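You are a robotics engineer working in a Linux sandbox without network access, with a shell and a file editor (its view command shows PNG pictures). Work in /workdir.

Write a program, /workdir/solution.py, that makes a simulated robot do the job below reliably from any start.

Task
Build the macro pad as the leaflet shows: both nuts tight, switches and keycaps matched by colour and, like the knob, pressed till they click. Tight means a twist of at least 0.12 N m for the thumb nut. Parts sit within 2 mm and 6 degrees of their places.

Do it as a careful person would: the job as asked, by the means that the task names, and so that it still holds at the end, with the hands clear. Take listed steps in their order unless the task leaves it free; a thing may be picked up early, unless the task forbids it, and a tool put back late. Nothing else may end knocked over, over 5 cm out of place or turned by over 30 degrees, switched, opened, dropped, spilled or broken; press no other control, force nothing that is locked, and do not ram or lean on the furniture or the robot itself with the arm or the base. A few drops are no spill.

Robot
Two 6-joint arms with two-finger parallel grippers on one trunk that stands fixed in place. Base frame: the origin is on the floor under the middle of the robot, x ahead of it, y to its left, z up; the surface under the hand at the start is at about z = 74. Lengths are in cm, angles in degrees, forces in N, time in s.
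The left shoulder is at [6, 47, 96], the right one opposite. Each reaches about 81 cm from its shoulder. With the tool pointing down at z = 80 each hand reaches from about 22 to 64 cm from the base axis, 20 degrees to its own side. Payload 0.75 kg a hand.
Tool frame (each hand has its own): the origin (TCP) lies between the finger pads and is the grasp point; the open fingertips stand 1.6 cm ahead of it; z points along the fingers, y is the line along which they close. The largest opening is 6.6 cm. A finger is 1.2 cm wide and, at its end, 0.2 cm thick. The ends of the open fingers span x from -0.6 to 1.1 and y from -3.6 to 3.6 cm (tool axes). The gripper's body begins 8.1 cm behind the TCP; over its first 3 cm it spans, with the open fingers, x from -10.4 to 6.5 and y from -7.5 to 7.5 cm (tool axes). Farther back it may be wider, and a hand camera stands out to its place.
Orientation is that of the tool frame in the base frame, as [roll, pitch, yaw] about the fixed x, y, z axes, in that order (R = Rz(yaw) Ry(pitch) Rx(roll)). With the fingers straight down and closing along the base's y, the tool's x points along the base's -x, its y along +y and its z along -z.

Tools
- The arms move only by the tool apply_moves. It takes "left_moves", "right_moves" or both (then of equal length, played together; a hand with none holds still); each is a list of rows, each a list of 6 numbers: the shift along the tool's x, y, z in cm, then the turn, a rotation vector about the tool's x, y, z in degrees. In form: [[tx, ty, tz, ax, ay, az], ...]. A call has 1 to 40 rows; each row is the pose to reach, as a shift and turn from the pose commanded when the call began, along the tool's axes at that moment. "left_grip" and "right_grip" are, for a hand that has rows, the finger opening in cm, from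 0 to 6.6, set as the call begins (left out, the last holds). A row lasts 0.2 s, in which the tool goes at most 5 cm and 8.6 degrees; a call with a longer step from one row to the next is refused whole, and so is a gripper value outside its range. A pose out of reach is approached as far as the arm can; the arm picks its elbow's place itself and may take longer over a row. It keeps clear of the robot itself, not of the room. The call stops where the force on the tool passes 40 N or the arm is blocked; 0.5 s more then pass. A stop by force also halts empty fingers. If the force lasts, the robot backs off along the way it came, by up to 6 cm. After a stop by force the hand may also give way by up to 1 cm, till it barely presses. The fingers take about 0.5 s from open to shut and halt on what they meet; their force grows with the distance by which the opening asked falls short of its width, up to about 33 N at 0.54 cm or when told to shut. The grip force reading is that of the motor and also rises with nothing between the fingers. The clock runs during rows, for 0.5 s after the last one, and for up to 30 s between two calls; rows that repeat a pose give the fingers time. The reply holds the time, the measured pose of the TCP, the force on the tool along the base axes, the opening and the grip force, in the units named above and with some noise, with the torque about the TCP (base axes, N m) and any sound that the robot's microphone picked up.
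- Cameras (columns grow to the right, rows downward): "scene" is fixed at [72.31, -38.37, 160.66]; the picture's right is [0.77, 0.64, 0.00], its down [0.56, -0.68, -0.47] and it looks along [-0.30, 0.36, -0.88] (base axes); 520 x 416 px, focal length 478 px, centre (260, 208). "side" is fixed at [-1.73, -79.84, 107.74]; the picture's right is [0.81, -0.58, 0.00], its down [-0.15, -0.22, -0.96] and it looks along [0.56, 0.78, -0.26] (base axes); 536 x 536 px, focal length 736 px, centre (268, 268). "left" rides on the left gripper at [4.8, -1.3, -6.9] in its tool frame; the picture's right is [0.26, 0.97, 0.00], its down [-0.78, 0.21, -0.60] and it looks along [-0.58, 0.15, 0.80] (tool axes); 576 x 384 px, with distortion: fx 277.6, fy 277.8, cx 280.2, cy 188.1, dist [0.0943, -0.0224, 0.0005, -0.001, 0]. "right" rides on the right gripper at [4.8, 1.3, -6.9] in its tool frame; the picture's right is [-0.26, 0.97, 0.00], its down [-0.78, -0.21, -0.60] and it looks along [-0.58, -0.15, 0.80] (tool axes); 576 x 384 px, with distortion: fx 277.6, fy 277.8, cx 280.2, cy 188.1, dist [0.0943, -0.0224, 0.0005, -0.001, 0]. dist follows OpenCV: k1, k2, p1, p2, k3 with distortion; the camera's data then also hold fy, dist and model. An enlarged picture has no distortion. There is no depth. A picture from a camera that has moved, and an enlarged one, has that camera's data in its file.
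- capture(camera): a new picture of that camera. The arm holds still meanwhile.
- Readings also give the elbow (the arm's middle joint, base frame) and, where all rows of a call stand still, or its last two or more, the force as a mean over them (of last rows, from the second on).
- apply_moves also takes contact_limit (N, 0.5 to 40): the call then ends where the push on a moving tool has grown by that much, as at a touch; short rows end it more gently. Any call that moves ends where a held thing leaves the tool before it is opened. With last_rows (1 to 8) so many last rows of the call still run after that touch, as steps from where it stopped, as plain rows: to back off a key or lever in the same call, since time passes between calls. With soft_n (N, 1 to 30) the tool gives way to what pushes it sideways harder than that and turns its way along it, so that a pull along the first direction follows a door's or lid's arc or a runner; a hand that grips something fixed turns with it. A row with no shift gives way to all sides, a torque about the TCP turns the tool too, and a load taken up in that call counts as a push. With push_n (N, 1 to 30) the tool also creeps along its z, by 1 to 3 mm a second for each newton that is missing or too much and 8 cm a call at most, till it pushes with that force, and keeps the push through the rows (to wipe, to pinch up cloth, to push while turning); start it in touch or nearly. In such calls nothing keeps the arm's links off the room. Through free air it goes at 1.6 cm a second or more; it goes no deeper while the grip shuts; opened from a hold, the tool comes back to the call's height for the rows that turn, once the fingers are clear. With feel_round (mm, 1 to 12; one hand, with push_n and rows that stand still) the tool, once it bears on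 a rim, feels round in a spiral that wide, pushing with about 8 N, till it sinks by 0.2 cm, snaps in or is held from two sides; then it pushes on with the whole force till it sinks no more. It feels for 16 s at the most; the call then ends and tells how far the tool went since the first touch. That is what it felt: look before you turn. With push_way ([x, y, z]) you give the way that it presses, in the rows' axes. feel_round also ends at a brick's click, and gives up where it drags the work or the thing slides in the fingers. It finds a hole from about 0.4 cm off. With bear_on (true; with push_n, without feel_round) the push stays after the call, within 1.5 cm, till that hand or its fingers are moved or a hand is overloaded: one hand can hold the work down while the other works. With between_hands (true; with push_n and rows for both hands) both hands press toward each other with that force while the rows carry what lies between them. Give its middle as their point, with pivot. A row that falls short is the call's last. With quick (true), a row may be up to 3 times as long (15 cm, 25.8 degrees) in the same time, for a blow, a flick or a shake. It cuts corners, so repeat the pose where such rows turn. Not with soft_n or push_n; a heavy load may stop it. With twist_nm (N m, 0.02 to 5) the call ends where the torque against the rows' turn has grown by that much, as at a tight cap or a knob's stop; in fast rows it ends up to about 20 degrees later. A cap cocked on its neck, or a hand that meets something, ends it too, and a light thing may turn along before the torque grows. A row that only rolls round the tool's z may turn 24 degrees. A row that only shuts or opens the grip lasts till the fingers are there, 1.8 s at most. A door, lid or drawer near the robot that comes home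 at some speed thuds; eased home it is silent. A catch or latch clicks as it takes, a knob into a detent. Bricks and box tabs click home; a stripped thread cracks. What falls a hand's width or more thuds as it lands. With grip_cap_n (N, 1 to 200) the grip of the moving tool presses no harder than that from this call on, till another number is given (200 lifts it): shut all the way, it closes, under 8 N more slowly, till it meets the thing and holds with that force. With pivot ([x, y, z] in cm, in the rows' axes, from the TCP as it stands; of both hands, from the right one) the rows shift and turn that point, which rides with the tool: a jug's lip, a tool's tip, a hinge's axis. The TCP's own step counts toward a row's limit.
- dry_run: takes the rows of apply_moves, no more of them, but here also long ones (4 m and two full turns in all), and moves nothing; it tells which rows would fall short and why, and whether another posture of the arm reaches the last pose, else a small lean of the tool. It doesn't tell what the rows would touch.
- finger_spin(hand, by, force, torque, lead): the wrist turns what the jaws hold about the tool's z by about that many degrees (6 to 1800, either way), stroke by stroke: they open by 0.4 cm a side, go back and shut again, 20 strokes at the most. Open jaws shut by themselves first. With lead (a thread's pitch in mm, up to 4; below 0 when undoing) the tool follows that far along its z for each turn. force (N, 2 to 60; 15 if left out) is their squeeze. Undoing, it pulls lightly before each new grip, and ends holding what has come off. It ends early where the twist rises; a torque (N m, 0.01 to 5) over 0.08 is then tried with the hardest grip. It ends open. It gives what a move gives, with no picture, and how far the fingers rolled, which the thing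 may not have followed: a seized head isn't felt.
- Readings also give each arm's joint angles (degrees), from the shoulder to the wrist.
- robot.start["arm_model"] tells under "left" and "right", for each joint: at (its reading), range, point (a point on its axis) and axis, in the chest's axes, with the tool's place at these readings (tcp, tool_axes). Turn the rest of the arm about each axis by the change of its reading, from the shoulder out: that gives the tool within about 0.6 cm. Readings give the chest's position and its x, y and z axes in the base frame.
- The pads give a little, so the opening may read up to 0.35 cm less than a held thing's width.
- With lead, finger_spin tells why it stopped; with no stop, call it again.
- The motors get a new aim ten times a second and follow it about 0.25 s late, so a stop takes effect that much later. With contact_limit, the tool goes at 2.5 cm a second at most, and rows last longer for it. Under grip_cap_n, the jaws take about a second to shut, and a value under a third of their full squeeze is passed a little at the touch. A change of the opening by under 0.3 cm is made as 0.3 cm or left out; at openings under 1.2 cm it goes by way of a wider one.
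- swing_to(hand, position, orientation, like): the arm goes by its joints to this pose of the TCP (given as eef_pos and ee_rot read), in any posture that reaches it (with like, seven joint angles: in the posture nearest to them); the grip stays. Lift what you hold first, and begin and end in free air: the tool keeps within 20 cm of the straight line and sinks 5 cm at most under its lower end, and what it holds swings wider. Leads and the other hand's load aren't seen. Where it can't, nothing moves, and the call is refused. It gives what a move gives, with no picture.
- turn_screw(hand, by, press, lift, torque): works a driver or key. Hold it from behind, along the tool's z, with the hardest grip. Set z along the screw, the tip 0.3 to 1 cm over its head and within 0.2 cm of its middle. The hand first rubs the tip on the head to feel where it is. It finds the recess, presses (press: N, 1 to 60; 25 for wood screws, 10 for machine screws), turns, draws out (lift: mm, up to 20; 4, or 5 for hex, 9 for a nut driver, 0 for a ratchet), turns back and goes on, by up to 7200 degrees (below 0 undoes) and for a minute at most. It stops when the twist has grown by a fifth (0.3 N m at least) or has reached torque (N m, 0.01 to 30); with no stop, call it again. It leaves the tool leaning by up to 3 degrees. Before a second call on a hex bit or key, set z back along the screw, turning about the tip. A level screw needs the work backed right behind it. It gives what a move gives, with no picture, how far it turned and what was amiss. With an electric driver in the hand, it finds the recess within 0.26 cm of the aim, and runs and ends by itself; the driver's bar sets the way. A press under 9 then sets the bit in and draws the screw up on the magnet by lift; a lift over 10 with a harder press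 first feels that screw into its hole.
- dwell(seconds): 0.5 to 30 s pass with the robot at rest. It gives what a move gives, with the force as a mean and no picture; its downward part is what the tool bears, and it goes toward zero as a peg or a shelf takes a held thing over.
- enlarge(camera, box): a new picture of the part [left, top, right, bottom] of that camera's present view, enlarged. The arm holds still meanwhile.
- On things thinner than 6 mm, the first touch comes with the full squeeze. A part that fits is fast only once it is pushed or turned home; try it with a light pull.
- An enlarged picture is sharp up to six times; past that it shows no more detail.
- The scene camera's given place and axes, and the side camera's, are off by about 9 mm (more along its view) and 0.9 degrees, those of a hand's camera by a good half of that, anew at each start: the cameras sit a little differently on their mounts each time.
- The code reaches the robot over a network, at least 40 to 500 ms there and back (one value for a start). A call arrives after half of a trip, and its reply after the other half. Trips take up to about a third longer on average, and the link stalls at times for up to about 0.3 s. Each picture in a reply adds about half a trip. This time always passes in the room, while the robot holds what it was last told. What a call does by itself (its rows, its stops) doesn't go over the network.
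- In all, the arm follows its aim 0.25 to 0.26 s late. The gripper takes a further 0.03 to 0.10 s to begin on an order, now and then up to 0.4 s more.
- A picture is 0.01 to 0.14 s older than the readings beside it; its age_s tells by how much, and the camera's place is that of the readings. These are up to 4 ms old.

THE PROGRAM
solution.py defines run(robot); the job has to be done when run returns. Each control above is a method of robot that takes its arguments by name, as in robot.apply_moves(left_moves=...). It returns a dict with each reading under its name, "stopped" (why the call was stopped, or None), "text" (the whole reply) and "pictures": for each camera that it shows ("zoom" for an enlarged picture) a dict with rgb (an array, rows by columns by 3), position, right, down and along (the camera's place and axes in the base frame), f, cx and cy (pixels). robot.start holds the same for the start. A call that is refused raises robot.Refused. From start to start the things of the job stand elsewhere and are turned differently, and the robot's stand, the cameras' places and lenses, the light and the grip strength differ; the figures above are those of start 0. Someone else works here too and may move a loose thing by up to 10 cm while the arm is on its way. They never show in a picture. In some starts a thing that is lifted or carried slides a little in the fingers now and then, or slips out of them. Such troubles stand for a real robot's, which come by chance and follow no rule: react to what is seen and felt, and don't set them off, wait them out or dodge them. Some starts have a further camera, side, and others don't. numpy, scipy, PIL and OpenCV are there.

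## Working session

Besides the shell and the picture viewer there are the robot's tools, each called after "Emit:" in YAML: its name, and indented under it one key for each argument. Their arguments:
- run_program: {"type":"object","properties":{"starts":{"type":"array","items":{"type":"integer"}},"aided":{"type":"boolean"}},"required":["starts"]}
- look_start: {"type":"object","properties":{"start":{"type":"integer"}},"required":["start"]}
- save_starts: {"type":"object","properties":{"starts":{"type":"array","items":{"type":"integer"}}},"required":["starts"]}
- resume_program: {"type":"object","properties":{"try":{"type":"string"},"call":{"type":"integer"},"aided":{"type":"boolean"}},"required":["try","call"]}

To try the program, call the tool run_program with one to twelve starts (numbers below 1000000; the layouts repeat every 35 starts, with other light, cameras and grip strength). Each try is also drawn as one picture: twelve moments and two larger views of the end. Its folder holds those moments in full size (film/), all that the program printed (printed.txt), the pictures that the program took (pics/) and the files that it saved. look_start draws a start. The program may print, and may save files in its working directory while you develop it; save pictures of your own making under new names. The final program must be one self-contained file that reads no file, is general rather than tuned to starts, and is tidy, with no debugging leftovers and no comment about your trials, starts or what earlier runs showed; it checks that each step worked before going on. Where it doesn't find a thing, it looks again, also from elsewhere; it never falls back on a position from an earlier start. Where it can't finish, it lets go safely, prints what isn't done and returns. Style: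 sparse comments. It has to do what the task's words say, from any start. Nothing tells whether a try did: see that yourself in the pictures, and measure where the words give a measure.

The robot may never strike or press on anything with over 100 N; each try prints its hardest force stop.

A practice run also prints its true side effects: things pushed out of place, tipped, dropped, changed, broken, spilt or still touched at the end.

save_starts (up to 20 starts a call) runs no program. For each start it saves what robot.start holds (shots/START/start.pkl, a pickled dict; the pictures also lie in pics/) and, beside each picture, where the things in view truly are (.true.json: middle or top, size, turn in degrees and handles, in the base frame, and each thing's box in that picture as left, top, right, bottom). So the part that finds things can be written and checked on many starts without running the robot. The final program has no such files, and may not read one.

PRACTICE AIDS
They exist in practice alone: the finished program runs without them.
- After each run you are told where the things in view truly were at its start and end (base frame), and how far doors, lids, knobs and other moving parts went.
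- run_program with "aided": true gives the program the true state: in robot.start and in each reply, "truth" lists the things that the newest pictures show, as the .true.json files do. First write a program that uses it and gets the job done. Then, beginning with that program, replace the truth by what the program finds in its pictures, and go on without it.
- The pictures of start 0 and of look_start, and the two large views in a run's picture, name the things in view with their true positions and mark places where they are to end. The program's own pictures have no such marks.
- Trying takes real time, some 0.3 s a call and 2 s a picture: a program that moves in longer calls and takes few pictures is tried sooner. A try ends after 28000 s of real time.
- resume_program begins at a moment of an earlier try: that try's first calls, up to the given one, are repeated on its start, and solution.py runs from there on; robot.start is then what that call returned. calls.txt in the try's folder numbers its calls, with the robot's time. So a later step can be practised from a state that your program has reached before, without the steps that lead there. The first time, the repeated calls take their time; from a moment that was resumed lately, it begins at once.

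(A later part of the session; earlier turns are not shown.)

```bash
cd /workdir; cat src/d_arm.py src/e_world.py src/f_move.py
```

```text
# ---------------------------------------------------------------- the arms

AXES = (2, 1, 1, 2, 1, 2)
LINKS = ((0, 0, 0), (0, 0, 0), (5.955, 0, 30), (0, 0, 30), (0, 0, 0), (0, 0, 0))
HAND = 20.0
LOWEST, HIGHEST = np.array([-120, -95, 22, -100, 12, -168.0]), np.array([120, 67.5, 165, 100, 120, 168.0])
PLAY = np.array([0.28, 0.68, 0.3, 0.05, 0.03, 0.25])
GIVE = np.array([0, 0.2, 0.2, 0, 0, 0])
MOUNT = {'left': frame((4.8, -1.3, -6.9), turn((-31.15, -24.0, 72.5))),
         'right': frame((4.8, 1.3, -6.9), turn((-25.66, -33.42, 100.83)))}
DOWN = np.diag([-1.0, 1.0, -1.0, 1.0])


class Trouble(Exception):
    pass


def check(reply):
    if reply['stopped'] or 'out of reach' in reply['text']:
        raise Trouble(reply['stopped'] or 'the arm does not get there')


def downward(point, yaw=0.0, lean=0.0):
    """A tool pose; at yaw 0 the camera is on the side of -x and a lean points the fingers toward +x."""
    return frame(point, turn((0, 0, yaw)) @ turn((0, -lean, 0))) @ DOWN


def loads(q):
    """How each of three flex terms bends the joints."""
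    a = np.radians(q)
    upper, fore = np.sin(a[1] + 0.196), np.sin(a[1] + a[2])
    hand = fore * np.cos(a[4]) + np.cos(a[1] + a[2]) * np.sin(a[4]) * np.cos(a[3])
    out = np.zeros((6, 3))
    out[1, 0], out[2, 1], out[4, 2] = upper + 0.6 * fore + 0.15 * hand, fore + 0.3 * hand, hand
    return out


def sag(q):
    return np.array([0, -0.9 * loads(q)[1, 0], -0.55, 0, 0, 0])


class Arm:
    """One arm. Poses are true ones: errors holds its joint offsets, flex and camera mount."""

    def __init__(self, robot, state, hand):
        self.robot, self.state, self.hand = robot, state, hand
        side = 1 if hand == 'right' else -1
        self.signs = np.array([side, 1, 1, side, 1, side])
        self.shoulder = np.array([6.0, -47.0 * side, 96.0])
        self.lens = state['pictures'][hand]
        self.errors, self.lag, self.white = np.zeros(15), np.zeros(6), np.zeros(2)
        self.parked = self.clicked = False

    def call(self, name, **arguments):
        reply = getattr(self.robot, name)(**arguments)
        self.state.update(reply)
        heard = ' '.join(line for line in reply['text'].splitlines() if line.startswith('heard'))
        self.clicked = (self.clicked or 'snap' in heard or 'click' in heard) and 'pop' not in heard
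        return reply

    def reading(self, name):
        return np.array(self.state[f'{self.hand}_{name}'], float)

    def chain(self, q):
        frames = [frame(self.shoulder)]
        for axis, link, angle in zip(AXES, LINKS, q * self.signs):
            frames.append(frames[-1] @ frame(link, turn(np.eye(3)[axis] * angle)))
        return frames[1:] + [frames[-1] @ frame((0, 0, HAND))]

    def rates(self, frames, pose):
        """Shift and turn of a pose that rides on the hand, in its own axes, per degree of each joint."""
        axes = np.array([F[:3, k] for F, k in zip(frames, AXES)]) * self.signs[:, None]
        levers = pose[:3, 3] - np.array([F[:3, 3] for F in frames[:6]])
        return np.c_[np.radians(np.cross(axes, levers)) @ pose[:3, :3], axes @ pose[:3, :3]].T

    def joints(self):
        """The joint readings, sharpened by the finer reading of the TCP."""
        q = np.delete(self.reading('joint angles'), 2)
        frames = self.chain(q)
        read = frame(self.reading('eef_pos'), Rotation.from_euler('xyz', self.reading('ee_rot'), True).as_matrix())
        weight = np.array([5, 5, 5, 1, 1, 1.0])
        A = np.r_[self.rates(frames, frames[-1]) * weight[:, None], np.eye(6)]
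        return q + np.linalg.lstsq(A, np.r_[gap(frames[-1], read) * weight, np.zeros(6)], rcond=None)[0]

    def bend(self, q):
        return self.errors[:6] + loads(q) @ self.errors[6:9]

    def tool(self, q=None):
        q = self.joints() if q is None else q
        return self.chain(q + self.bend(q))[-1]

    def mount(self):
        return MOUNT[self.hand] @ step(self.errors[9:])

    def solve(self, pose):
        """Joint readings that put the tool at a pose; None if it is out of reach."""
        wrist = pose[:3, 3] - HAND * pose[:3, 2] - self.shoulder
        out, upper, fore = np.hypot(*wrist[:2]), norm(LINKS[2]), norm(LINKS[3])
        cosine = (wrist @ wrist - upper ** 2 - fore ** 2) / (2 * upper * fore)
        if abs(cosine) >= 1:
            return None
        elbow, kink = np.arccos(cosine), np.arctan2(LINKS[2][0], LINKS[2][2])
        rise = np.arctan2(out, wrist[2]) - np.arctan2(fore * np.sin(elbow), upper + fore * cosine)
        q = np.degrees([np.arctan2(wrist[1], wrist[0]), rise - kink, elbow + kink])
        W = (turn((0, 0, q[0])) @ turn((0, q[1] + q[2], 0))).T @ pose[:3, :3]
        q = np.r_[q, np.degrees([np.arctan2(W[1, 2], W[0, 2]), np.arccos(np.clip(W[2, 2], -1, 1)),
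                                 np.arctan2(W[2, 1], -W[2, 0])])] * self.signs
        q = q - self.bend(q - self.bend(q))
        return q if np.all((q > LOWEST) & (q < HIGHEST)) else None

    def bearing(self, point):
        return np.degrees(np.arctan2(point[1] - self.shoulder[1], point[0] - self.shoulder[0]))

    def reach(self, spots):
        return np.abs(spots - planar(self.shoulder))

    def vantage(self, point, distance, yaw, slant):
        """The tool's pose from which a point shows above the fingers."""
        ray = turn((0, 0, self.bearing(point))) @ turn((0, -slant, 0)) @ -UP
        down = unit(np.cross(ray, turn((0, 0, yaw))[:, 1]))
        camera = frame(point - distance * ray, np.c_[np.cross(down, ray), down, ray] @ turn((-23.7, 0, 0)))
        return camera @ inv(self.mount())

    def play(self, path, grip=None, hold=0, loaded=False, **options):
        """Run the joints through a path, one row each, aiming ahead by their sag and friction."""
        before = last = self.joints()
        start, rows, way = self.chain(before + sag(before) + self.lag)[-1], [], np.zeros(6)
        for q in path:
            way, last = np.clip(way + (q - last) / 0.12, -1, 1), q
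            aim = q + sag(q) + PLAY * way
            rows.append(gap(start, self.chain(aim)[-1]).tolist())
        count = int(max(norm(rows[0][:3]) / 2.5, norm(rows[0][3:]) / 8.4)) + 1
        rows[:1] = np.linspace(np.zeros(6), rows[0], min(count, 6) + 1)[1:].tolist()
        options[f'{self.hand}_moves'] = rows + rows[-1:] * hold
        if grip is not None:
            options[f'{self.hand}_grip'] = float(np.clip(grip, 0, 6.6))
        reply = self.call('apply_moves', **options)
        now = self.joints()
        lag = aim - now - sag(now)
        due = np.where(np.abs(now - before) > 0.5, PLAY * way, np.clip(lag, -PLAY, PLAY))
        self.lag = due if reply['stopped'] else lag if loaded else due + np.clip(0.6 * (lag - due), -0.25, 0.25)
        return reply

    def stay(self, grip=None, rows=1, **options):
        options[f'{self.hand}_moves'] = [[0.0] * 6] * rows
        if grip is not None:
            options[f'{self.hand}_grip'] = float(np.clip(grip, 0, 6.6))
        return self.call('apply_moves', **options)

    def lean(self, force):
        """Bear down harder by a force, straight, through the give of the shoulder and the elbow."""
        q = self.joints()
        frames = self.chain(q)
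        sink = frames[-1][2, :3] @ self.rates(frames, frames[-1])[:3]
        first = q + sag(q) + self.lag
        aim = first - GIVE * np.degrees(sink) / 100 * force
        hop = gap(self.chain(first)[-1], self.chain(aim)[-1])
        reply = self.call('apply_moves', **{f'{self.hand}_moves': [(hop * s).tolist() for s in (0.33, 0.67, 1, 1)]})
        now = self.joints()
        self.lag = -sag(now) if reply['stopped'] else aim - now - sag(now)
        return reply

    def line(self, start, end, pace=2.0):
        """Joints along the straight line between two poses."""
        hop = gap(start, end)
        path = [self.solve(start @ step(hop * s)) for s in easing(max(norm(hop[:3]) / pace, norm(hop[3:]) / 5))]
        if path[-1] is None:
            raise Trouble(f'the {self.hand} hand cannot reach {end[:3, 3].round(1)}')
        return [q for q in path if q is not None]

    def slide(self, pose, pace=2.0, **options):
        return self.follow(self.line(self.tool(), pose, pace), **options)

    def follow(self, path, **options):
        for k in range(0, len(path), 34):
            reply = self.play(path[k:k + 34], **options)
            if reply['stopped']:
                break
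        return reply

    def miss(self, pose, point):
        """Where a point of the tool has yet to go, in base axes, and the turn that is left."""
        here = self.tool() @ frame(point)
        return apply(pose, point) - here[:3, 3], gap(here, pose)[3:]

    def nudge(self, pose, point, drop, **options):
        """One step: down, and sideways onto a pose by the wrist, which sticks least, unless that is far off."""
        q, (off, twist) = self.joints(), self.miss(pose, point)
        frames = self.chain(q + self.bend(q))
        here = frames[-1] @ frame(point)
        J = self.rates(frames, here)
        J[:3] = here[:3, :3] @ J[:3]
        if norm(off[:2]) > 0.3 or norm(twist[:2]) > 1.3:
            change = np.linalg.solve(J, np.r_[off[:2], -drop, twist])
        else:
            weight = np.array([30, 30, 0, 1, 1, 3])
            change = np.linalg.solve(J, np.r_[0, 0, -drop, 0, 0, 0])
            change[3:] += np.linalg.lstsq(J[:, 3:] * weight[:, None], np.r_[off, twist] * weight, rcond=None)[0]
        check(self.play([q + change * 0.6, q + change], **options))

    def settle(self, pose, point=(PAD_X, 0, TIP_Z), side=0.1, height=0.2):
        for _ in range(4):
            off, twist = self.miss(pose, point)
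            if norm(off[:2]) < side and abs(off[2]) < height and norm(twist[:2]) < 1.3 and abs(twist[2]) < 0.6:
                break
            self.nudge(pose, point, -off[2] * (abs(off[2]) > height))

    def sink(self, pose, point=(PAD_X, 0, TIP_Z), near=0.08):
        """Step down to a pose, or till something bears the tool; how far above the pose it ends."""
        height, extra, free = -self.miss(pose, point)[0][2], 0.0, 3.0
        for _ in range(16):
            if height < near:
                break
            self.nudge(pose, point, min(height, 0.22) + extra, loaded=True)
            before, height = height, -self.miss(pose, point)[0][2]
            force = self.reading('wrist_force')[2]
            if before - height < 0.08:
                if force > free + 3:
                    break
                extra += 0.07
        return height


def easing(need):
    """Shares of the way for rows that start and end gently and are at most 1 / need long."""
    count = int(np.ceil(need)) + 3
    speed = np.minimum(np.minimum(np.arange(1, count + 1) / 2, np.arange(count, 0, -1) ** 1.5 / 6), 1)
    return np.cumsum(speed) / speed.sum()


# ---------------------------------------------------------------- where things are, and how the arms err

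RESTING, PROPPED = np.array([5, 5, 0.03, 0.2, 0.2, 60]), np.array([5, 5, 2, 15, 15, 60])
ERRORS = np.r_[[2.5] * 6, [0.5] * 3, [0.5] * 3, [0.5] * 3]
ROUND = ('nut', 'knob')
LARGE = ('case', 'board', 'plate')
MIDDLE = 0.6 * UP


class Thing:
    def __init__(self, kind, pose, colour=None, spread=RESTING):
        self.kind, self.pose, self.colour = kind, pose, colour
        self.rest, self.spread, self.shape, self.score = pose, spread, SHAPES[kind], 0.0
        self.tints, self.failures = [], []

    def __str__(self):
        return f'{self.colour} {self.kind}' if self.colour else self.kind

    @property
    def place(self):
        return self.pose[:3, 3]

    @property
    def middle(self):
        return apply(self.pose, MIDDLE)

    @property
    def spot(self):
        return planar(self.middle if self.tipped else self.place)

    @property
    def tipped(self):
        return tilt_of(self.pose) > 30 and self.kind not in LARGE

    @property
    def half(self):
        return -self.shape.points[:, :2].min(0)

    @property
    def heights(self):
        return apply(self.pose, self.shape.points)[:, 2]

    def margin(self, spots):
        return margin(spots, self.spot, np.exp(1j * np.radians(yaw_of(self.pose))), self.half)

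    def rim(self):
        ring = oblong(*self.half[[0, 0, 1, 1]] * (-1, 1, -1, 1), 0)
        count = int(self.half.max()) + 1
        return planar(apply(self.pose, np.linspace(ring, np.roll(ring, 1, 0), count, endpoint=False))).ravel()


class View(Picture):
    """An enlarged picture of a hand camera, of the given width in cm about a point."""

    def __init__(self, arm, point=None, width=None, box=None):
        if box is None:
            lens = arm.lens
            x, y, z = apply(inv(arm.tool() @ arm.mount()), point)
            square_radius = min((x * x + y * y) / z ** 2, 2)
            bulge = 1 + lens['dist'][0] * square_radius + lens['dist'][1] * square_radius ** 2
            whole = np.array(lens['rgb'].shape[1::-1])
            size = whole * np.clip(lens['f'] * width / z / whole[0], 1 / 6, 1)
            centre = lens['f'] * bulge * np.array([x, y]) / z + (lens['cx'], lens['cy'])
            corner = np.clip(centre - size / 2, 0, whole - size)
            box = np.r_[corner, corner + size]
        super().__init__(arm.call('enlarge', camera=arm.hand, box=[int(v) for v in box])['pictures']['zoom'])
        self.arm, self.q, self.opening = arm, arm.joints(), float(arm.reading('width'))
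        self.blockers = [(finger_shape(self.opening, 0.06), inv(arm.mount()))]

    def camera(self):
        return self.arm.tool(self.q) @ self.arm.mount()

    def local(self, pose):
        return inv(self.camera()) @ pose

    def ground(self, pixel, height=TABLE):
        camera = self.camera()
        ray = self.ray(pixel) @ camera[:3, :3].T
        return camera[:3, 3] + ray * (height - camera[2, 3]) / np.minimum(ray[..., 2:], -0.05)


class World:
    """Fits the arms' errors and the things' poses to all sightings at once."""

    def __init__(self, arms):
        self.arms, self.sightings = arms, []

    def note(self, view, thing, found):
        """A thing of None stands for the fingers of the hand that took the view."""
        noise = np.diag(np.square([0.025, 0.025, 0.025, 0.1, 0.1, 0.1]))
        sight = found.pose[:3, 3] @ found.pose[:3, :3]
        small = thing is not None and thing.kind not in LARGE
        noise[:3, :3] += np.outer(sight, sight) * (0.012 if small else 0.003) ** 2
        if small:
            noise[3:, 3:] += np.diag(np.square([1, 1, 500 if thing.kind in ROUND else 0.5]))
        weight = np.linalg.solve(np.eye(6) + found.info @ noise, found.info)
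        self.sightings.append((view.arm, view.q, thing, found.pose, weight))

    def move(self, thing, pose):
        """The thing is at a new pose; its earlier sightings stay with a copy."""
        former = copy.copy(thing)
        self.sightings = [(*s[:2], former, *s[3:]) if s[2] is thing else s for s in self.sightings]
        thing.pose = thing.rest = pose if thing.spread is PROPPED else flat(*pose[:2, 3], thing.rest[2, 3], yaw_of(pose))

    def update(self, view, thing, found):
        """Add a sighting. If it does not agree with the earlier ones, the thing has moved."""
        self.note(view, thing, found)
        self.adjust()
        miss = gap(view.local(thing.pose), found.pose)
        if miss @ self.sightings[-1][4] @ miss > 25:
            self.sightings.pop()
            self.move(thing, view.camera() @ found.pose)
            self.note(view, thing, found)
            self.adjust(3)

    def adjust(self, rounds=2):
        things = list({id(s[2]): s[2] for s in self.sightings if s[2] is not None}.values())
        slots = {id(thing): 30 + 6 * k for k, thing in enumerate(things)}
        stiff = 1 / np.concatenate([ERRORS, ERRORS, *(thing.spread for thing in things)]) ** 2
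        for _ in range(rounds):
            H = np.diag(stiff)
            push = stiff * np.concatenate([-arm.errors for arm in self.arms] + [gap(t.pose, t.rest) for t in things])
            for arm, q, thing, seen, weight in self.sightings:
                J, columns = np.zeros((6, 15)), 15 * self.arms.index(arm) + np.arange(15)
                due = inv(arm.mount())
                if thing is not None:
                    frames = arm.chain(q + arm.bend(q))
                    due = due @ inv(frames[-1]) @ thing.pose
                    J[:, :6] = -arm.rates(frames, thing.pose)
                    J[:, 6:9] = J[:, :6] @ loads(q)
                    J, columns = np.c_[J, np.eye(6)], np.r_[columns, slots[id(thing)] + np.arange(6)]
                back = due[:3, :3].T
                J[:3, 9:12] = J[3:, 12:15] = -back
                J[:3, 12:15] = -back @ np.radians(np.cross(np.eye(3), due[:3, 3])).T
                miss = gap(due, seen)
                weight = weight / (1 + miss @ weight @ miss / 25) ** 0.75
                H[np.ix_(columns, columns)] += J.T @ weight @ J
                push[columns] += J.T @ weight @ miss
            change = np.linalg.solve(H, push)
            for k, arm in enumerate(self.arms):
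                arm.errors = arm.errors + change[15 * k:15 * k + 15]
            for thing in things:
                thing.pose = thing.pose @ step(change[slots[id(thing)]:][:6])


# ---------------------------------------------------------------- moving about

BODY = np.array([(x, y, -7.5) for x in (-2.8, 2.8) for y in (-7.6, 0, 7.6)]
                + [(x, y, z) for x, z in ((-12.2, -11), (-10.8, -8), (5.5, -6.5), (6.5, -8.1)) for y in (-2.5, 2.5)])
# Balls (centre, radius) that the controller keeps clear of the robot's stand.
GUARDS = np.array([(x, side * y, z, r) for x, y, z, r in ((-0.7, 2.2, -4, 5.2), (0.3, 6, -8, 3)) for side in (-1, 1)])
STAND_X, STAND_Z = 17.0, 84.3
LEAFLET_SLOPE, LEAFLET_TOP = 0.42, 103.0


def finger_points(opening):
    return np.array([(PAD_X - 0.07 * h + x * (0.5 + 0.28 * h), side * (opening / 2 + y * (0.18 + 0.45 * h)), TIP_Z - h)
                     for side in (-1, 1) for h in (0, 0.6, 1.2, 2.2, 4) for x in (-1, 0, 1) for y in (0, 1)])


class Mover:
    def __init__(self, robot):
        self.state = dict(robot.start)
        self.arms = self.builder, self.helper = Arm(robot, self.state, 'left'), Arm(robot, self.state, 'right')
        self.world = World(self.arms)
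        self.loose, self.hints = [], []
        self.pad = self.tray = self.held = self.holder = self.missing = None
        self.leaflet, self.stage, self.nuts = 56.0, 0, [None, None]

    def things(self):
        return self.loose + [self.pad] * (self.pad is not None)

    def overreach(self, pose):
        """How far the hand's body would stand in the leaflet."""
        x, _, z = apply(pose, BODY).T
        return (x + 1 - self.leaflet - LEAFLET_SLOPE * (z - TABLE) - 3 * np.maximum(z - LEAFLET_TOP, 0)).max()

    def usable(self, arm, pose):
        q = arm.solve(pose)
        if q is None or q[2] < 36 or abs(q[5]) > 160 or self.overreach(pose) > 0:
            return False
        x, _, z = apply(pose, np.r_[GUARDS[:, :3], BODY]).T
        clearance = np.hypot(np.maximum(x - STAND_X, 0), np.maximum(z - STAND_Z, 0))
        return np.all(clearance > np.r_[GUARDS[:, 3], [0.3] * len(BODY)]) and z.min() > TABLE + 1.5

    def room(self, pose, opening, but=None):
        """The least distance between the hand and the things."""
        points = apply(pose, np.r_[finger_points(opening), BODY])
        near = [t for t in self.things() if t is not but and t.margin(planar(points)).min() < 1.5]
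        return min([t.shape.distance(apply(inv(t.pose), points)).min() for t in near] + [1.5])

    def level(self, poses):
        """The height of the TCP at which the hand and its load pass over everything along these poses."""
        points = np.r_[finger_points(6.6 * (self.held is None))[::5], BODY]
        if self.held is not None:
            points = np.r_[points, apply(self.held.grasp, self.held.shape.points)]
        points = np.array([apply(pose, points) - (0, 0, pose[2, 3]) for pose in poses])
        skyline = np.full(points.shape[:2], TABLE + (1.7 if self.held else 4.0))
        for thing in self.things():
            skyline = np.maximum(skyline, thing.heights.max() * (thing.margin(planar(points)) < 3))
        return (skyline + 1.1 - points[..., 2]).max()

    def travel(self, arm, goal, grip=None):
        """Up, across and down to a pose, with the other arm out of the way."""
        for other in self.arms:
            if other is not arm and not other.parked:
                self.park(other)
        arm.parked = False
        self.cross(arm, goal, grip)

    def park(self, arm):
        self.cross(arm, downward((26, np.sign(arm.shoulder[1]) * 40, 98)))
        arm.parked = True

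    def cross(self, arm, goal, grip=None):
        start, first, last = arm.tool(), arm.joints(), arm.solve(goal)
        if last is None:
            raise Trouble(f'the {arm.hand} hand cannot reach {goal[:3, 3].round(1)}')
        level = self.level([arm.tool(q) for q in np.linspace(first, last, 30)])
        rise, sink = (max(level - pose[2, 3], 0) for pose in (start, goal))
        up = arm.line(start, lifted(start, rise)) if rise > 0.3 else [first]
        down = arm.line(lifted(goal, sink), goal) if sink > 0.3 else [last]
        marks = [arm.tool(q) for q in np.linspace(up[-1], down[0], 9)]
        hops = np.array([gap(a, b) for a, b in zip(marks, marks[1:])])
        need = 8 * max(np.linalg.norm(hops[:, :3], axis=1).max() / 3, np.linalg.norm(hops[:, 3:], axis=1).max() / 6)
        allowed, across = max(self.overreach(marks[0]), self.overreach(marks[-1]), 0), []
        for share in easing(need):
            q = up[-1] + (down[0] - up[-1]) * share
            pose = arm.tool(q)
            pose[2, 3] = marks[0][2, 3] + (marks[-1][2, 3] - marks[0][2, 3]) * share
            pose[0, 3] -= max(self.overreach(pose) - allowed, 0)
            mended = arm.solve(pose)
            across.append(q if mended is None else mended)
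        check(arm.follow(up + across + down, grip=grip))

    def view_from_above(self, arm, point, distance, yaw=0.0, **framing):
        """A view as steep as the arm can manage; None if it cannot get one."""
        for slant in range(12, 60, 4):
            pose = arm.vantage(point, distance, yaw, slant)
            if self.usable(arm, pose):
                self.travel(arm, pose, None if self.held else 6.6)
                return View(arm, point, **framing)
        return None
```

```bash
cd /workdir; cat src/g_find.py
```

```text
# ---------------------------------------------------------------- finding the parts

COLOURS = {'red': (0.81, -0.07), 'orange': (0.42, -0.6), 'yellow': (0.08, -0.78), 'green': (-0.57, -0.43),
           'blue': (-0.54, 0.41), 'purple': (0.3, 0.61), 'pink': (0.31, 0.18)}
LILAC = np.array([0.085, 0.25])
STOCK = {'switch': 7, 'cap': 7, 'nut': 2, 'knob': 1}
PAINTED = {kind: np.vstack([square(half, z, cut=half * cut) for half, z in rings for cut in (0.3, 0.6, 0.9)])
           for kind, rings in (('switch', ((0.45, 1.15), (0.53, 1.15), (0.65, 1.03), (0.72, 0.9))),
                               ('cap', ((0.3, 1.15), (0.55, 1.15), (0.76, 0.95), (0.82, 0.7))))}
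SURVEYS = ([(x, y) for k, y in enumerate((-30, -12, 6, 24, 42)) for x in (26, 38.5, 51, 63)[::1 - 2 * (k % 2)]],
           [(x, y) for k, y in enumerate((33, 15, -3, -21, -39)) for x in (23, 33, 45, 57, 66)[::1 - 2 * (k % 2)]])
GRID = np.stack([*np.mgrid[16:74:0.25, -44:56:0.25], np.full((232, 400), TABLE)], -1)


def tone(rgb):
    """Red and blue against green, whatever the brightness."""
    level = np.log(np.float32(rgb) + 8)
    return level[..., ::2] - level[..., 1:2]


def tones(view, pose, points):
    pixels = view.project(apply(pose, points))
    return tone(view.read(pixels[None], view.rgb)[0]) - view.arm.white


def tint_of(view, kind, pose):
    """Judged by the bright and vivid spots: glare washes out some, and shaded ones take on the table's colour."""
    points = apply(pose, PAINTED[kind])
    shown = ~hidden(points, [(SHAPES[kind], pose), *view.blockers], 0.06)
    rgb = view.read(view.project(points[shown if shown.sum() > 9 else ...])[None], view.rgb)[0]
    samples = tone(rgb) - view.arm.white
    return np.average(samples, 0, (np.maximum(samples @ unit(np.median(samples, 0)), 0.001) * (rgb.max(1) + 1.0)) ** 4)


def unlikeness(tint, colour):
    ratio = np.log(planar(tint) / planar(COLOURS[colour]) + 1e-6)
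    return np.hypot(0.35 * ratio.real, ratio.imag)


def agreement(view, kind, pose):
    """How well the colours of the board or the plate lie as they should; about 1 at best."""
    if kind == 'board':
        marks = [(np.vstack([oblong(-x, x, -y, y, 0.5) for x in (0.1, 2.6, 5) for y in (0.3, 0.6)]), 'green', 1),
                 (np.vstack([oblong(-x, x, -y, y, 0.5) for x, y in ((6, 1), (6, 2), (1, 3.3), (4.5, 3.3))]), 'green', -1),
                 (circle(0.5, 1.17, ENCODER, 8), 'green', -0.7)]
    else:
        marks = [(square(0.9, 0.5, at, 0.9 * 0.6), colour, 1 / 7) for colour, at in SEATS.items()]
    return sum(weight * np.clip(tones(view, pose, points) @ unit(COLOURS[colour]) / 0.2, 0, 1).mean()
               for points, colour, weight in marks)


def mosaic(views):
    """The table from above: its tones and brightness, and where it has been seen."""
    shade, light, best = np.zeros(GRID.shape[:2] + (2,)), np.zeros(GRID.shape[:2]), np.ones(GRID.shape[:2])
    for view in views:
        pixels = view.project(apply(inv(view.camera()), GRID))
        outward = np.abs(2 * pixels / view.size - 1).max(-1)
        rgb, use = view.read(pixels, cv2.blur(view.rgb, (3, 3))), outward < best
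        shade[use], light[use], best[use] = tone(rgb[use]) - view.arm.white, rgb[use].mean(-1), outward[use]
    return shade, light, best < 1


def patches(kind, views, limit):
    """Places where the colour of a large part covers about its area, the likeliest first."""
    shade, light, seen = mosaic(views)
    red, blue = shade[..., 0], shade[..., 1]
    framed = cv2.dilate(np.uint8((red < -0.15) & (blue > 0.15)), np.ones((65, 65))) > 0
    mask, area = {'case': ((blue > 0.1) & (red > 0) & (red < 0.3), 110),
                  'board': ((red < -0.1) & (blue < -0.12), 48),
                  'plate': ((np.hypot(red, blue) < 0.08) & (light > 0.9 * np.median(light[seen])) & framed, 45)}[kind]
    mask = np.float32(mask & seen & (GRID[..., 0] < limit))
    distance = np.hypot(*np.mgrid[-12:12.1:0.25, -12:12.1:0.25])
    inner, outer = (cv2.filter2D(mask, -1, np.float32(np.clip((r - distance) / 3, 0, 1)), borderType=0) / 16 / area
                    for r in (9, 12))
    merit = np.minimum(inner, 2 - inner) - (outer - inner)
    places = []
    for _ in range(4):
        best = GRID[np.unravel_index(np.argmax(merit), merit.shape)]
        merit[np.linalg.norm(GRID - best, axis=-1) < 8] = -9
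        places.append(best)
    return places


def end_for_end(view, shape, pose):
    """How much better a part fits when turned by half a turn."""
    this, other = (fit(view, shape, pose @ flat(0, 0, 0, angle), [0.001] * 6, 0.05, spacing=1.5).score for angle in (0, 180))
    return other - this


def blobs(view):
    """Pixels where something of a small part's size differs from its surroundings."""
    shrink = view.f / norm(view.ground(view.c) - view.camera()[:3, 3]) / 8
    lab = cv2.resize(view.lab, None, fx=1 / shrink, fy=1 / shrink, interpolation=cv2.INTER_AREA)
    coded = np.clip(lab * (2, 1.5, 1.5) + (0, 128, 128), 0, 255).astype(np.uint8)
    odd = np.linalg.norm((coded - cv2.medianBlur(coded, 37).astype(np.float32)) / (2.5, 1.5, 1.5), axis=2)
    odd = cv2.GaussianBlur(np.minimum(odd, 25), (0, 0), 4)
    rows, columns = np.nonzero((odd >= cv2.dilate(odd, np.ones((9, 9)))) & (odd > 9))
    pixels = (np.c_[columns, rows] + 0.5) * shrink - 0.5
    return pixels[view.inside(pixels, 8 * shrink)]


def identify(view, point, radius):
    """The kind of small part that fits best when stood near a point, and the fit."""
    fits = {}
    for kind in STOCK:
        poses = [view.local(flat(*point, yaw)) for yaw in ((0,) if kind in ROUND else range(0, 90, 15))]
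        found = search(view, SHAPES[kind], poses, radius, (0.5, 0.5, 0.25, 1, 1, 10), 0.06, 2)[0]
        seen = apply(found.pose, SHAPES[kind].points)
        shown = view.inside(view.project(seen)) & ~hidden(seen, view.blockers)
        found.score *= min(1, shown.mean() / 0.8)
        fits[kind] = found
    return max(fits.items(), key=lambda item: item[1].score)


class Finder(Mover):
    def find_fingers(self, arm):
        """Learn how the camera sits on the hand."""
        for opening in (5.0, 2.0):
            arm.stay(opening, 4)
            view, pose = View(arm, apply(arm.tool(), (PAD_X, 0, 0.7)), opening + 3.5), inv(arm.mount())
            view.blockers = []
            poses = [frame(pose[:3, 3] * depth, pose) for depth in np.linspace(0.85, 1.15, 7)]
            found = search(view, finger_shape(view.opening), poses if opening > 3 else [pose],
                           1.5 if opening > 3 else 0.3, (0.5, 0.5, 0.5, 0.6, 0.6, 0.6), 0.07)[0]
            if found.score > 0.6:
                self.world.note(view, None, found)
                self.world.adjust(3)

    def survey(self, spots, yaw=0.0):
        views = [self.view_from_above(self.builder if y > -1 else self.helper, np.array([x, y, TABLE]), 37, yaw,
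                                      box=(184, 0, 376, 128)) for x, y in spots]
        return [view for view in views if view is not None]

    def sight(self, view, thing, radius, turns=(0,), depths=(1,), shifts=(0,), blockers=()):
        """Fit a large part near where it is thought to be."""
        poses = [view.local(frame((shift.real, shift.imag, 0)) @ thing.pose @ flat(0, 0, 0, angle))
                 for shift in shifts for angle in turns]
        poses = [frame(pose[:3, 3] * depth, pose) for pose in poses for depth in depths]
        spread = (2, 2, 2, 12, 12, 8) if thing.spread is PROPPED or len(depths) > 1 else (1, 1, 0.3, 1, 1, 5)
        grain = 0.2 if len(poses) > 9 else 0.1
        fits = search(view, thing.shape, poses, radius, spread, grain, 3 + len(poses) // 12, blockers)
        if len(turns) > 9 and thing.kind != 'case':
            fits += [fit(view, thing.shape, f.pose @ flat(0, 0, 0, 180), spread, 0.3, blockers) for f in fits]
        found = max(fits, key=lambda f: f.score + (0 if thing.kind == 'case' else 0.4 * agreement(view, thing.kind, f.pose)))
        found = fit(view, thing.shape, found.pose, spread, 0.15, blockers, spacing=3)
        if len(turns) > 9 and thing.kind == 'case' and end_for_end(view, thing.shape, found.pose) > 0:
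            found = fit(view, thing.shape, found.pose @ flat(0, 0, 0, 180), spread, 0.15, blockers, spacing=3)
        return found if found.score > 0.52 and found.count > 150 else None

    def seek(self, thing, distance=0.0):
        """Search all round for a large part, within some distance of where it was."""
        shifts = (0,) if distance == 0 else np.r_[0, distance * 0.75 * np.exp(2j * np.pi * np.arange(6) / 6)]
        if thing.spread is PROPPED:
            self.world.move(thing, flat(*thing.place[:2], TABLE + 1))
        for arm, yaw in ((self.builder, 0), (self.builder, -50), (self.helper, 0)):
            view = self.view_from_above(arm, thing.place, 36, yaw, width=28 + 1.6 * distance)
            found = view and self.sight(view, thing, 4.5, range(0, 180, 9), (1,) if distance else (0.93, 1, 1.07), shifts)
            if found:
                self.world.move(thing, view.camera() @ found.pose)
                self.world.note(view, thing, found)
                self.world.adjust(4)
                return True
            if distance == 0:
                break
        return False

    def circle_round(self, arm, thing, angles):
        """Look at a large part from several sides: this calibrates the arm and tells the part's ends apart."""
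        fits = []
        for angle, distance in angles:
            view = self.view_from_above(arm, thing.place, distance, arm.bearing(thing.place) + angle, width=23)
            found = view and self.sight(view, thing, 4.0, (-6, 0, 6), (0.95, 1, 1.05))
            if found:
                self.world.note(view, thing, found)
                self.world.adjust(4)
                fits.append((view, found))
        if fits and thing.kind == 'case':
            if sum(end_for_end(view, thing.shape, found.pose) for view, found in fits) > 0:
                self.world.move(thing, thing.pose @ flat(0, 0, 0, 180))
            floor = np.vstack([circle(1.8, FLOOR, (x, 0)) for x in (-3, 0, 3)])
            arm.white = arm.white + np.median([tones(v, f.pose, floor) for v, f in fits], (0, 1)) - LILAC
        return bool(fits)

    def find_large(self, kind, views):
        for attempt in range(2):
            for place in patches(kind, views, 66 if kind == 'case' else self.leaflet - 1.5):
                thing = Thing(kind, frame(place + (0, 0, kind != 'case')), spread=RESTING if kind == 'case' else PROPPED)
                if self.seek(thing) and self.circle_round(self.builder, thing, ((-45, 26), (45, 26))):
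                    return thing
            views = self.survey(SURVEYS[1 - attempt], 25)
        raise Trouble(f'the {kind} is not to be found')

    def find_leaflet(self, views):
        shade, light, seen = mosaic(views)
        paper = seen & (np.linalg.norm(shade, axis=-1) < 0.06) & (light > 50)
        rows = np.flatnonzero(cv2.blur(np.float32(paper), (120, 3), borderType=0).max(1) > 0.6)
        rows = rows[GRID[rows, 0, 0] > 52]
        self.leaflet = GRID[rows[0], 0, 0] if len(rows) else 62.0

    def printed(self, view, point):
        """Whether something seen near the leaflet is only a picture on it."""
        ring = tones(view, view.local(frame(point)), circle(2.2, 0))
        usual = np.median(ring, 0)
        plain = np.mean(np.linalg.norm(ring - usual, axis=1) < 0.07) > 0.5
        return point[0] > self.leaflet - 0.5 and (not plain or not 0.07 < norm(usual) < 0.4 or usual[1] > 0.1)

    def enter(self, view, kind, found):
        """The small part that a fit shows, as a known or a new thing, with the fit turned to suit it."""
        pose, tint = view.camera() @ found.pose, tint_of(view, kind, found.pose) if kind in PAINTED else None
        near = [t for t in self.loose if t.kind not in LARGE and abs(t.spot - planar(pose[:3, 3])) < 1.6]
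        same = (t for t in near if t.kind == kind and (tint is None or unlikeness(tint, t.colour) < 0.55))
        thing = next(same, None) or Thing(kind, flat(*pose[:2, 3], TABLE, yaw_of(pose)))
        self.loose = [t for t in self.loose if t not in near] + [thing]
        thing.score = max(thing.score, found.score)
        if tint is not None:
            thing.tints.append(tint)
            thing.colour = min(COLOURS, key=lambda colour: unlikeness(np.mean(thing.tints, 0), colour))
        angle = yaw_of(thing.pose) - yaw_of(pose)
        return thing, found.turned(angle if kind in ROUND else 90 * round(angle / 90))

    def scan(self, views):
        for view in views:
            for pixel in blobs(view):
                point = view.ground(pixel, TABLE + 0.7) - (0, 0, 0.7)
                if any(t.kind in LARGE and t.margin(planar(point)) < 0.2 for t in self.things()) or self.printed(view, point):
                    continue
                kind, found = identify(view, point, 0.6)
                if found.score > 0.58:
                    self.world.note(view, *self.enter(view, kind, found))
        self.world.adjust(3)

    def find_all(self, again):
        if again:
            self.pad, self.loose = None, []
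        for arm in self.arms:
            self.park(arm)
            self.find_fingers(arm)
        views = self.survey(SURVEYS[0])
        self.pad = self.find_large('case', views)
        self.circle_round(self.helper, self.pad, ((-40, 36), (-60, 26), (20, 26)))
        self.find_leaflet(views)
        self.loose = [self.find_large(kind, views) for kind in ('plate', 'board')]
        self.tray = Thing('tray', flat(*self.loose[0].place[:2], TABLE, yaw_of(self.loose[0].pose)))
        self.scan(views)
        if any(len({t.colour or t for t in self.loose if t.kind == kind}) < count for kind, count in STOCK.items()):
            self.scan(self.survey(SURVEYS[1], 25))
```

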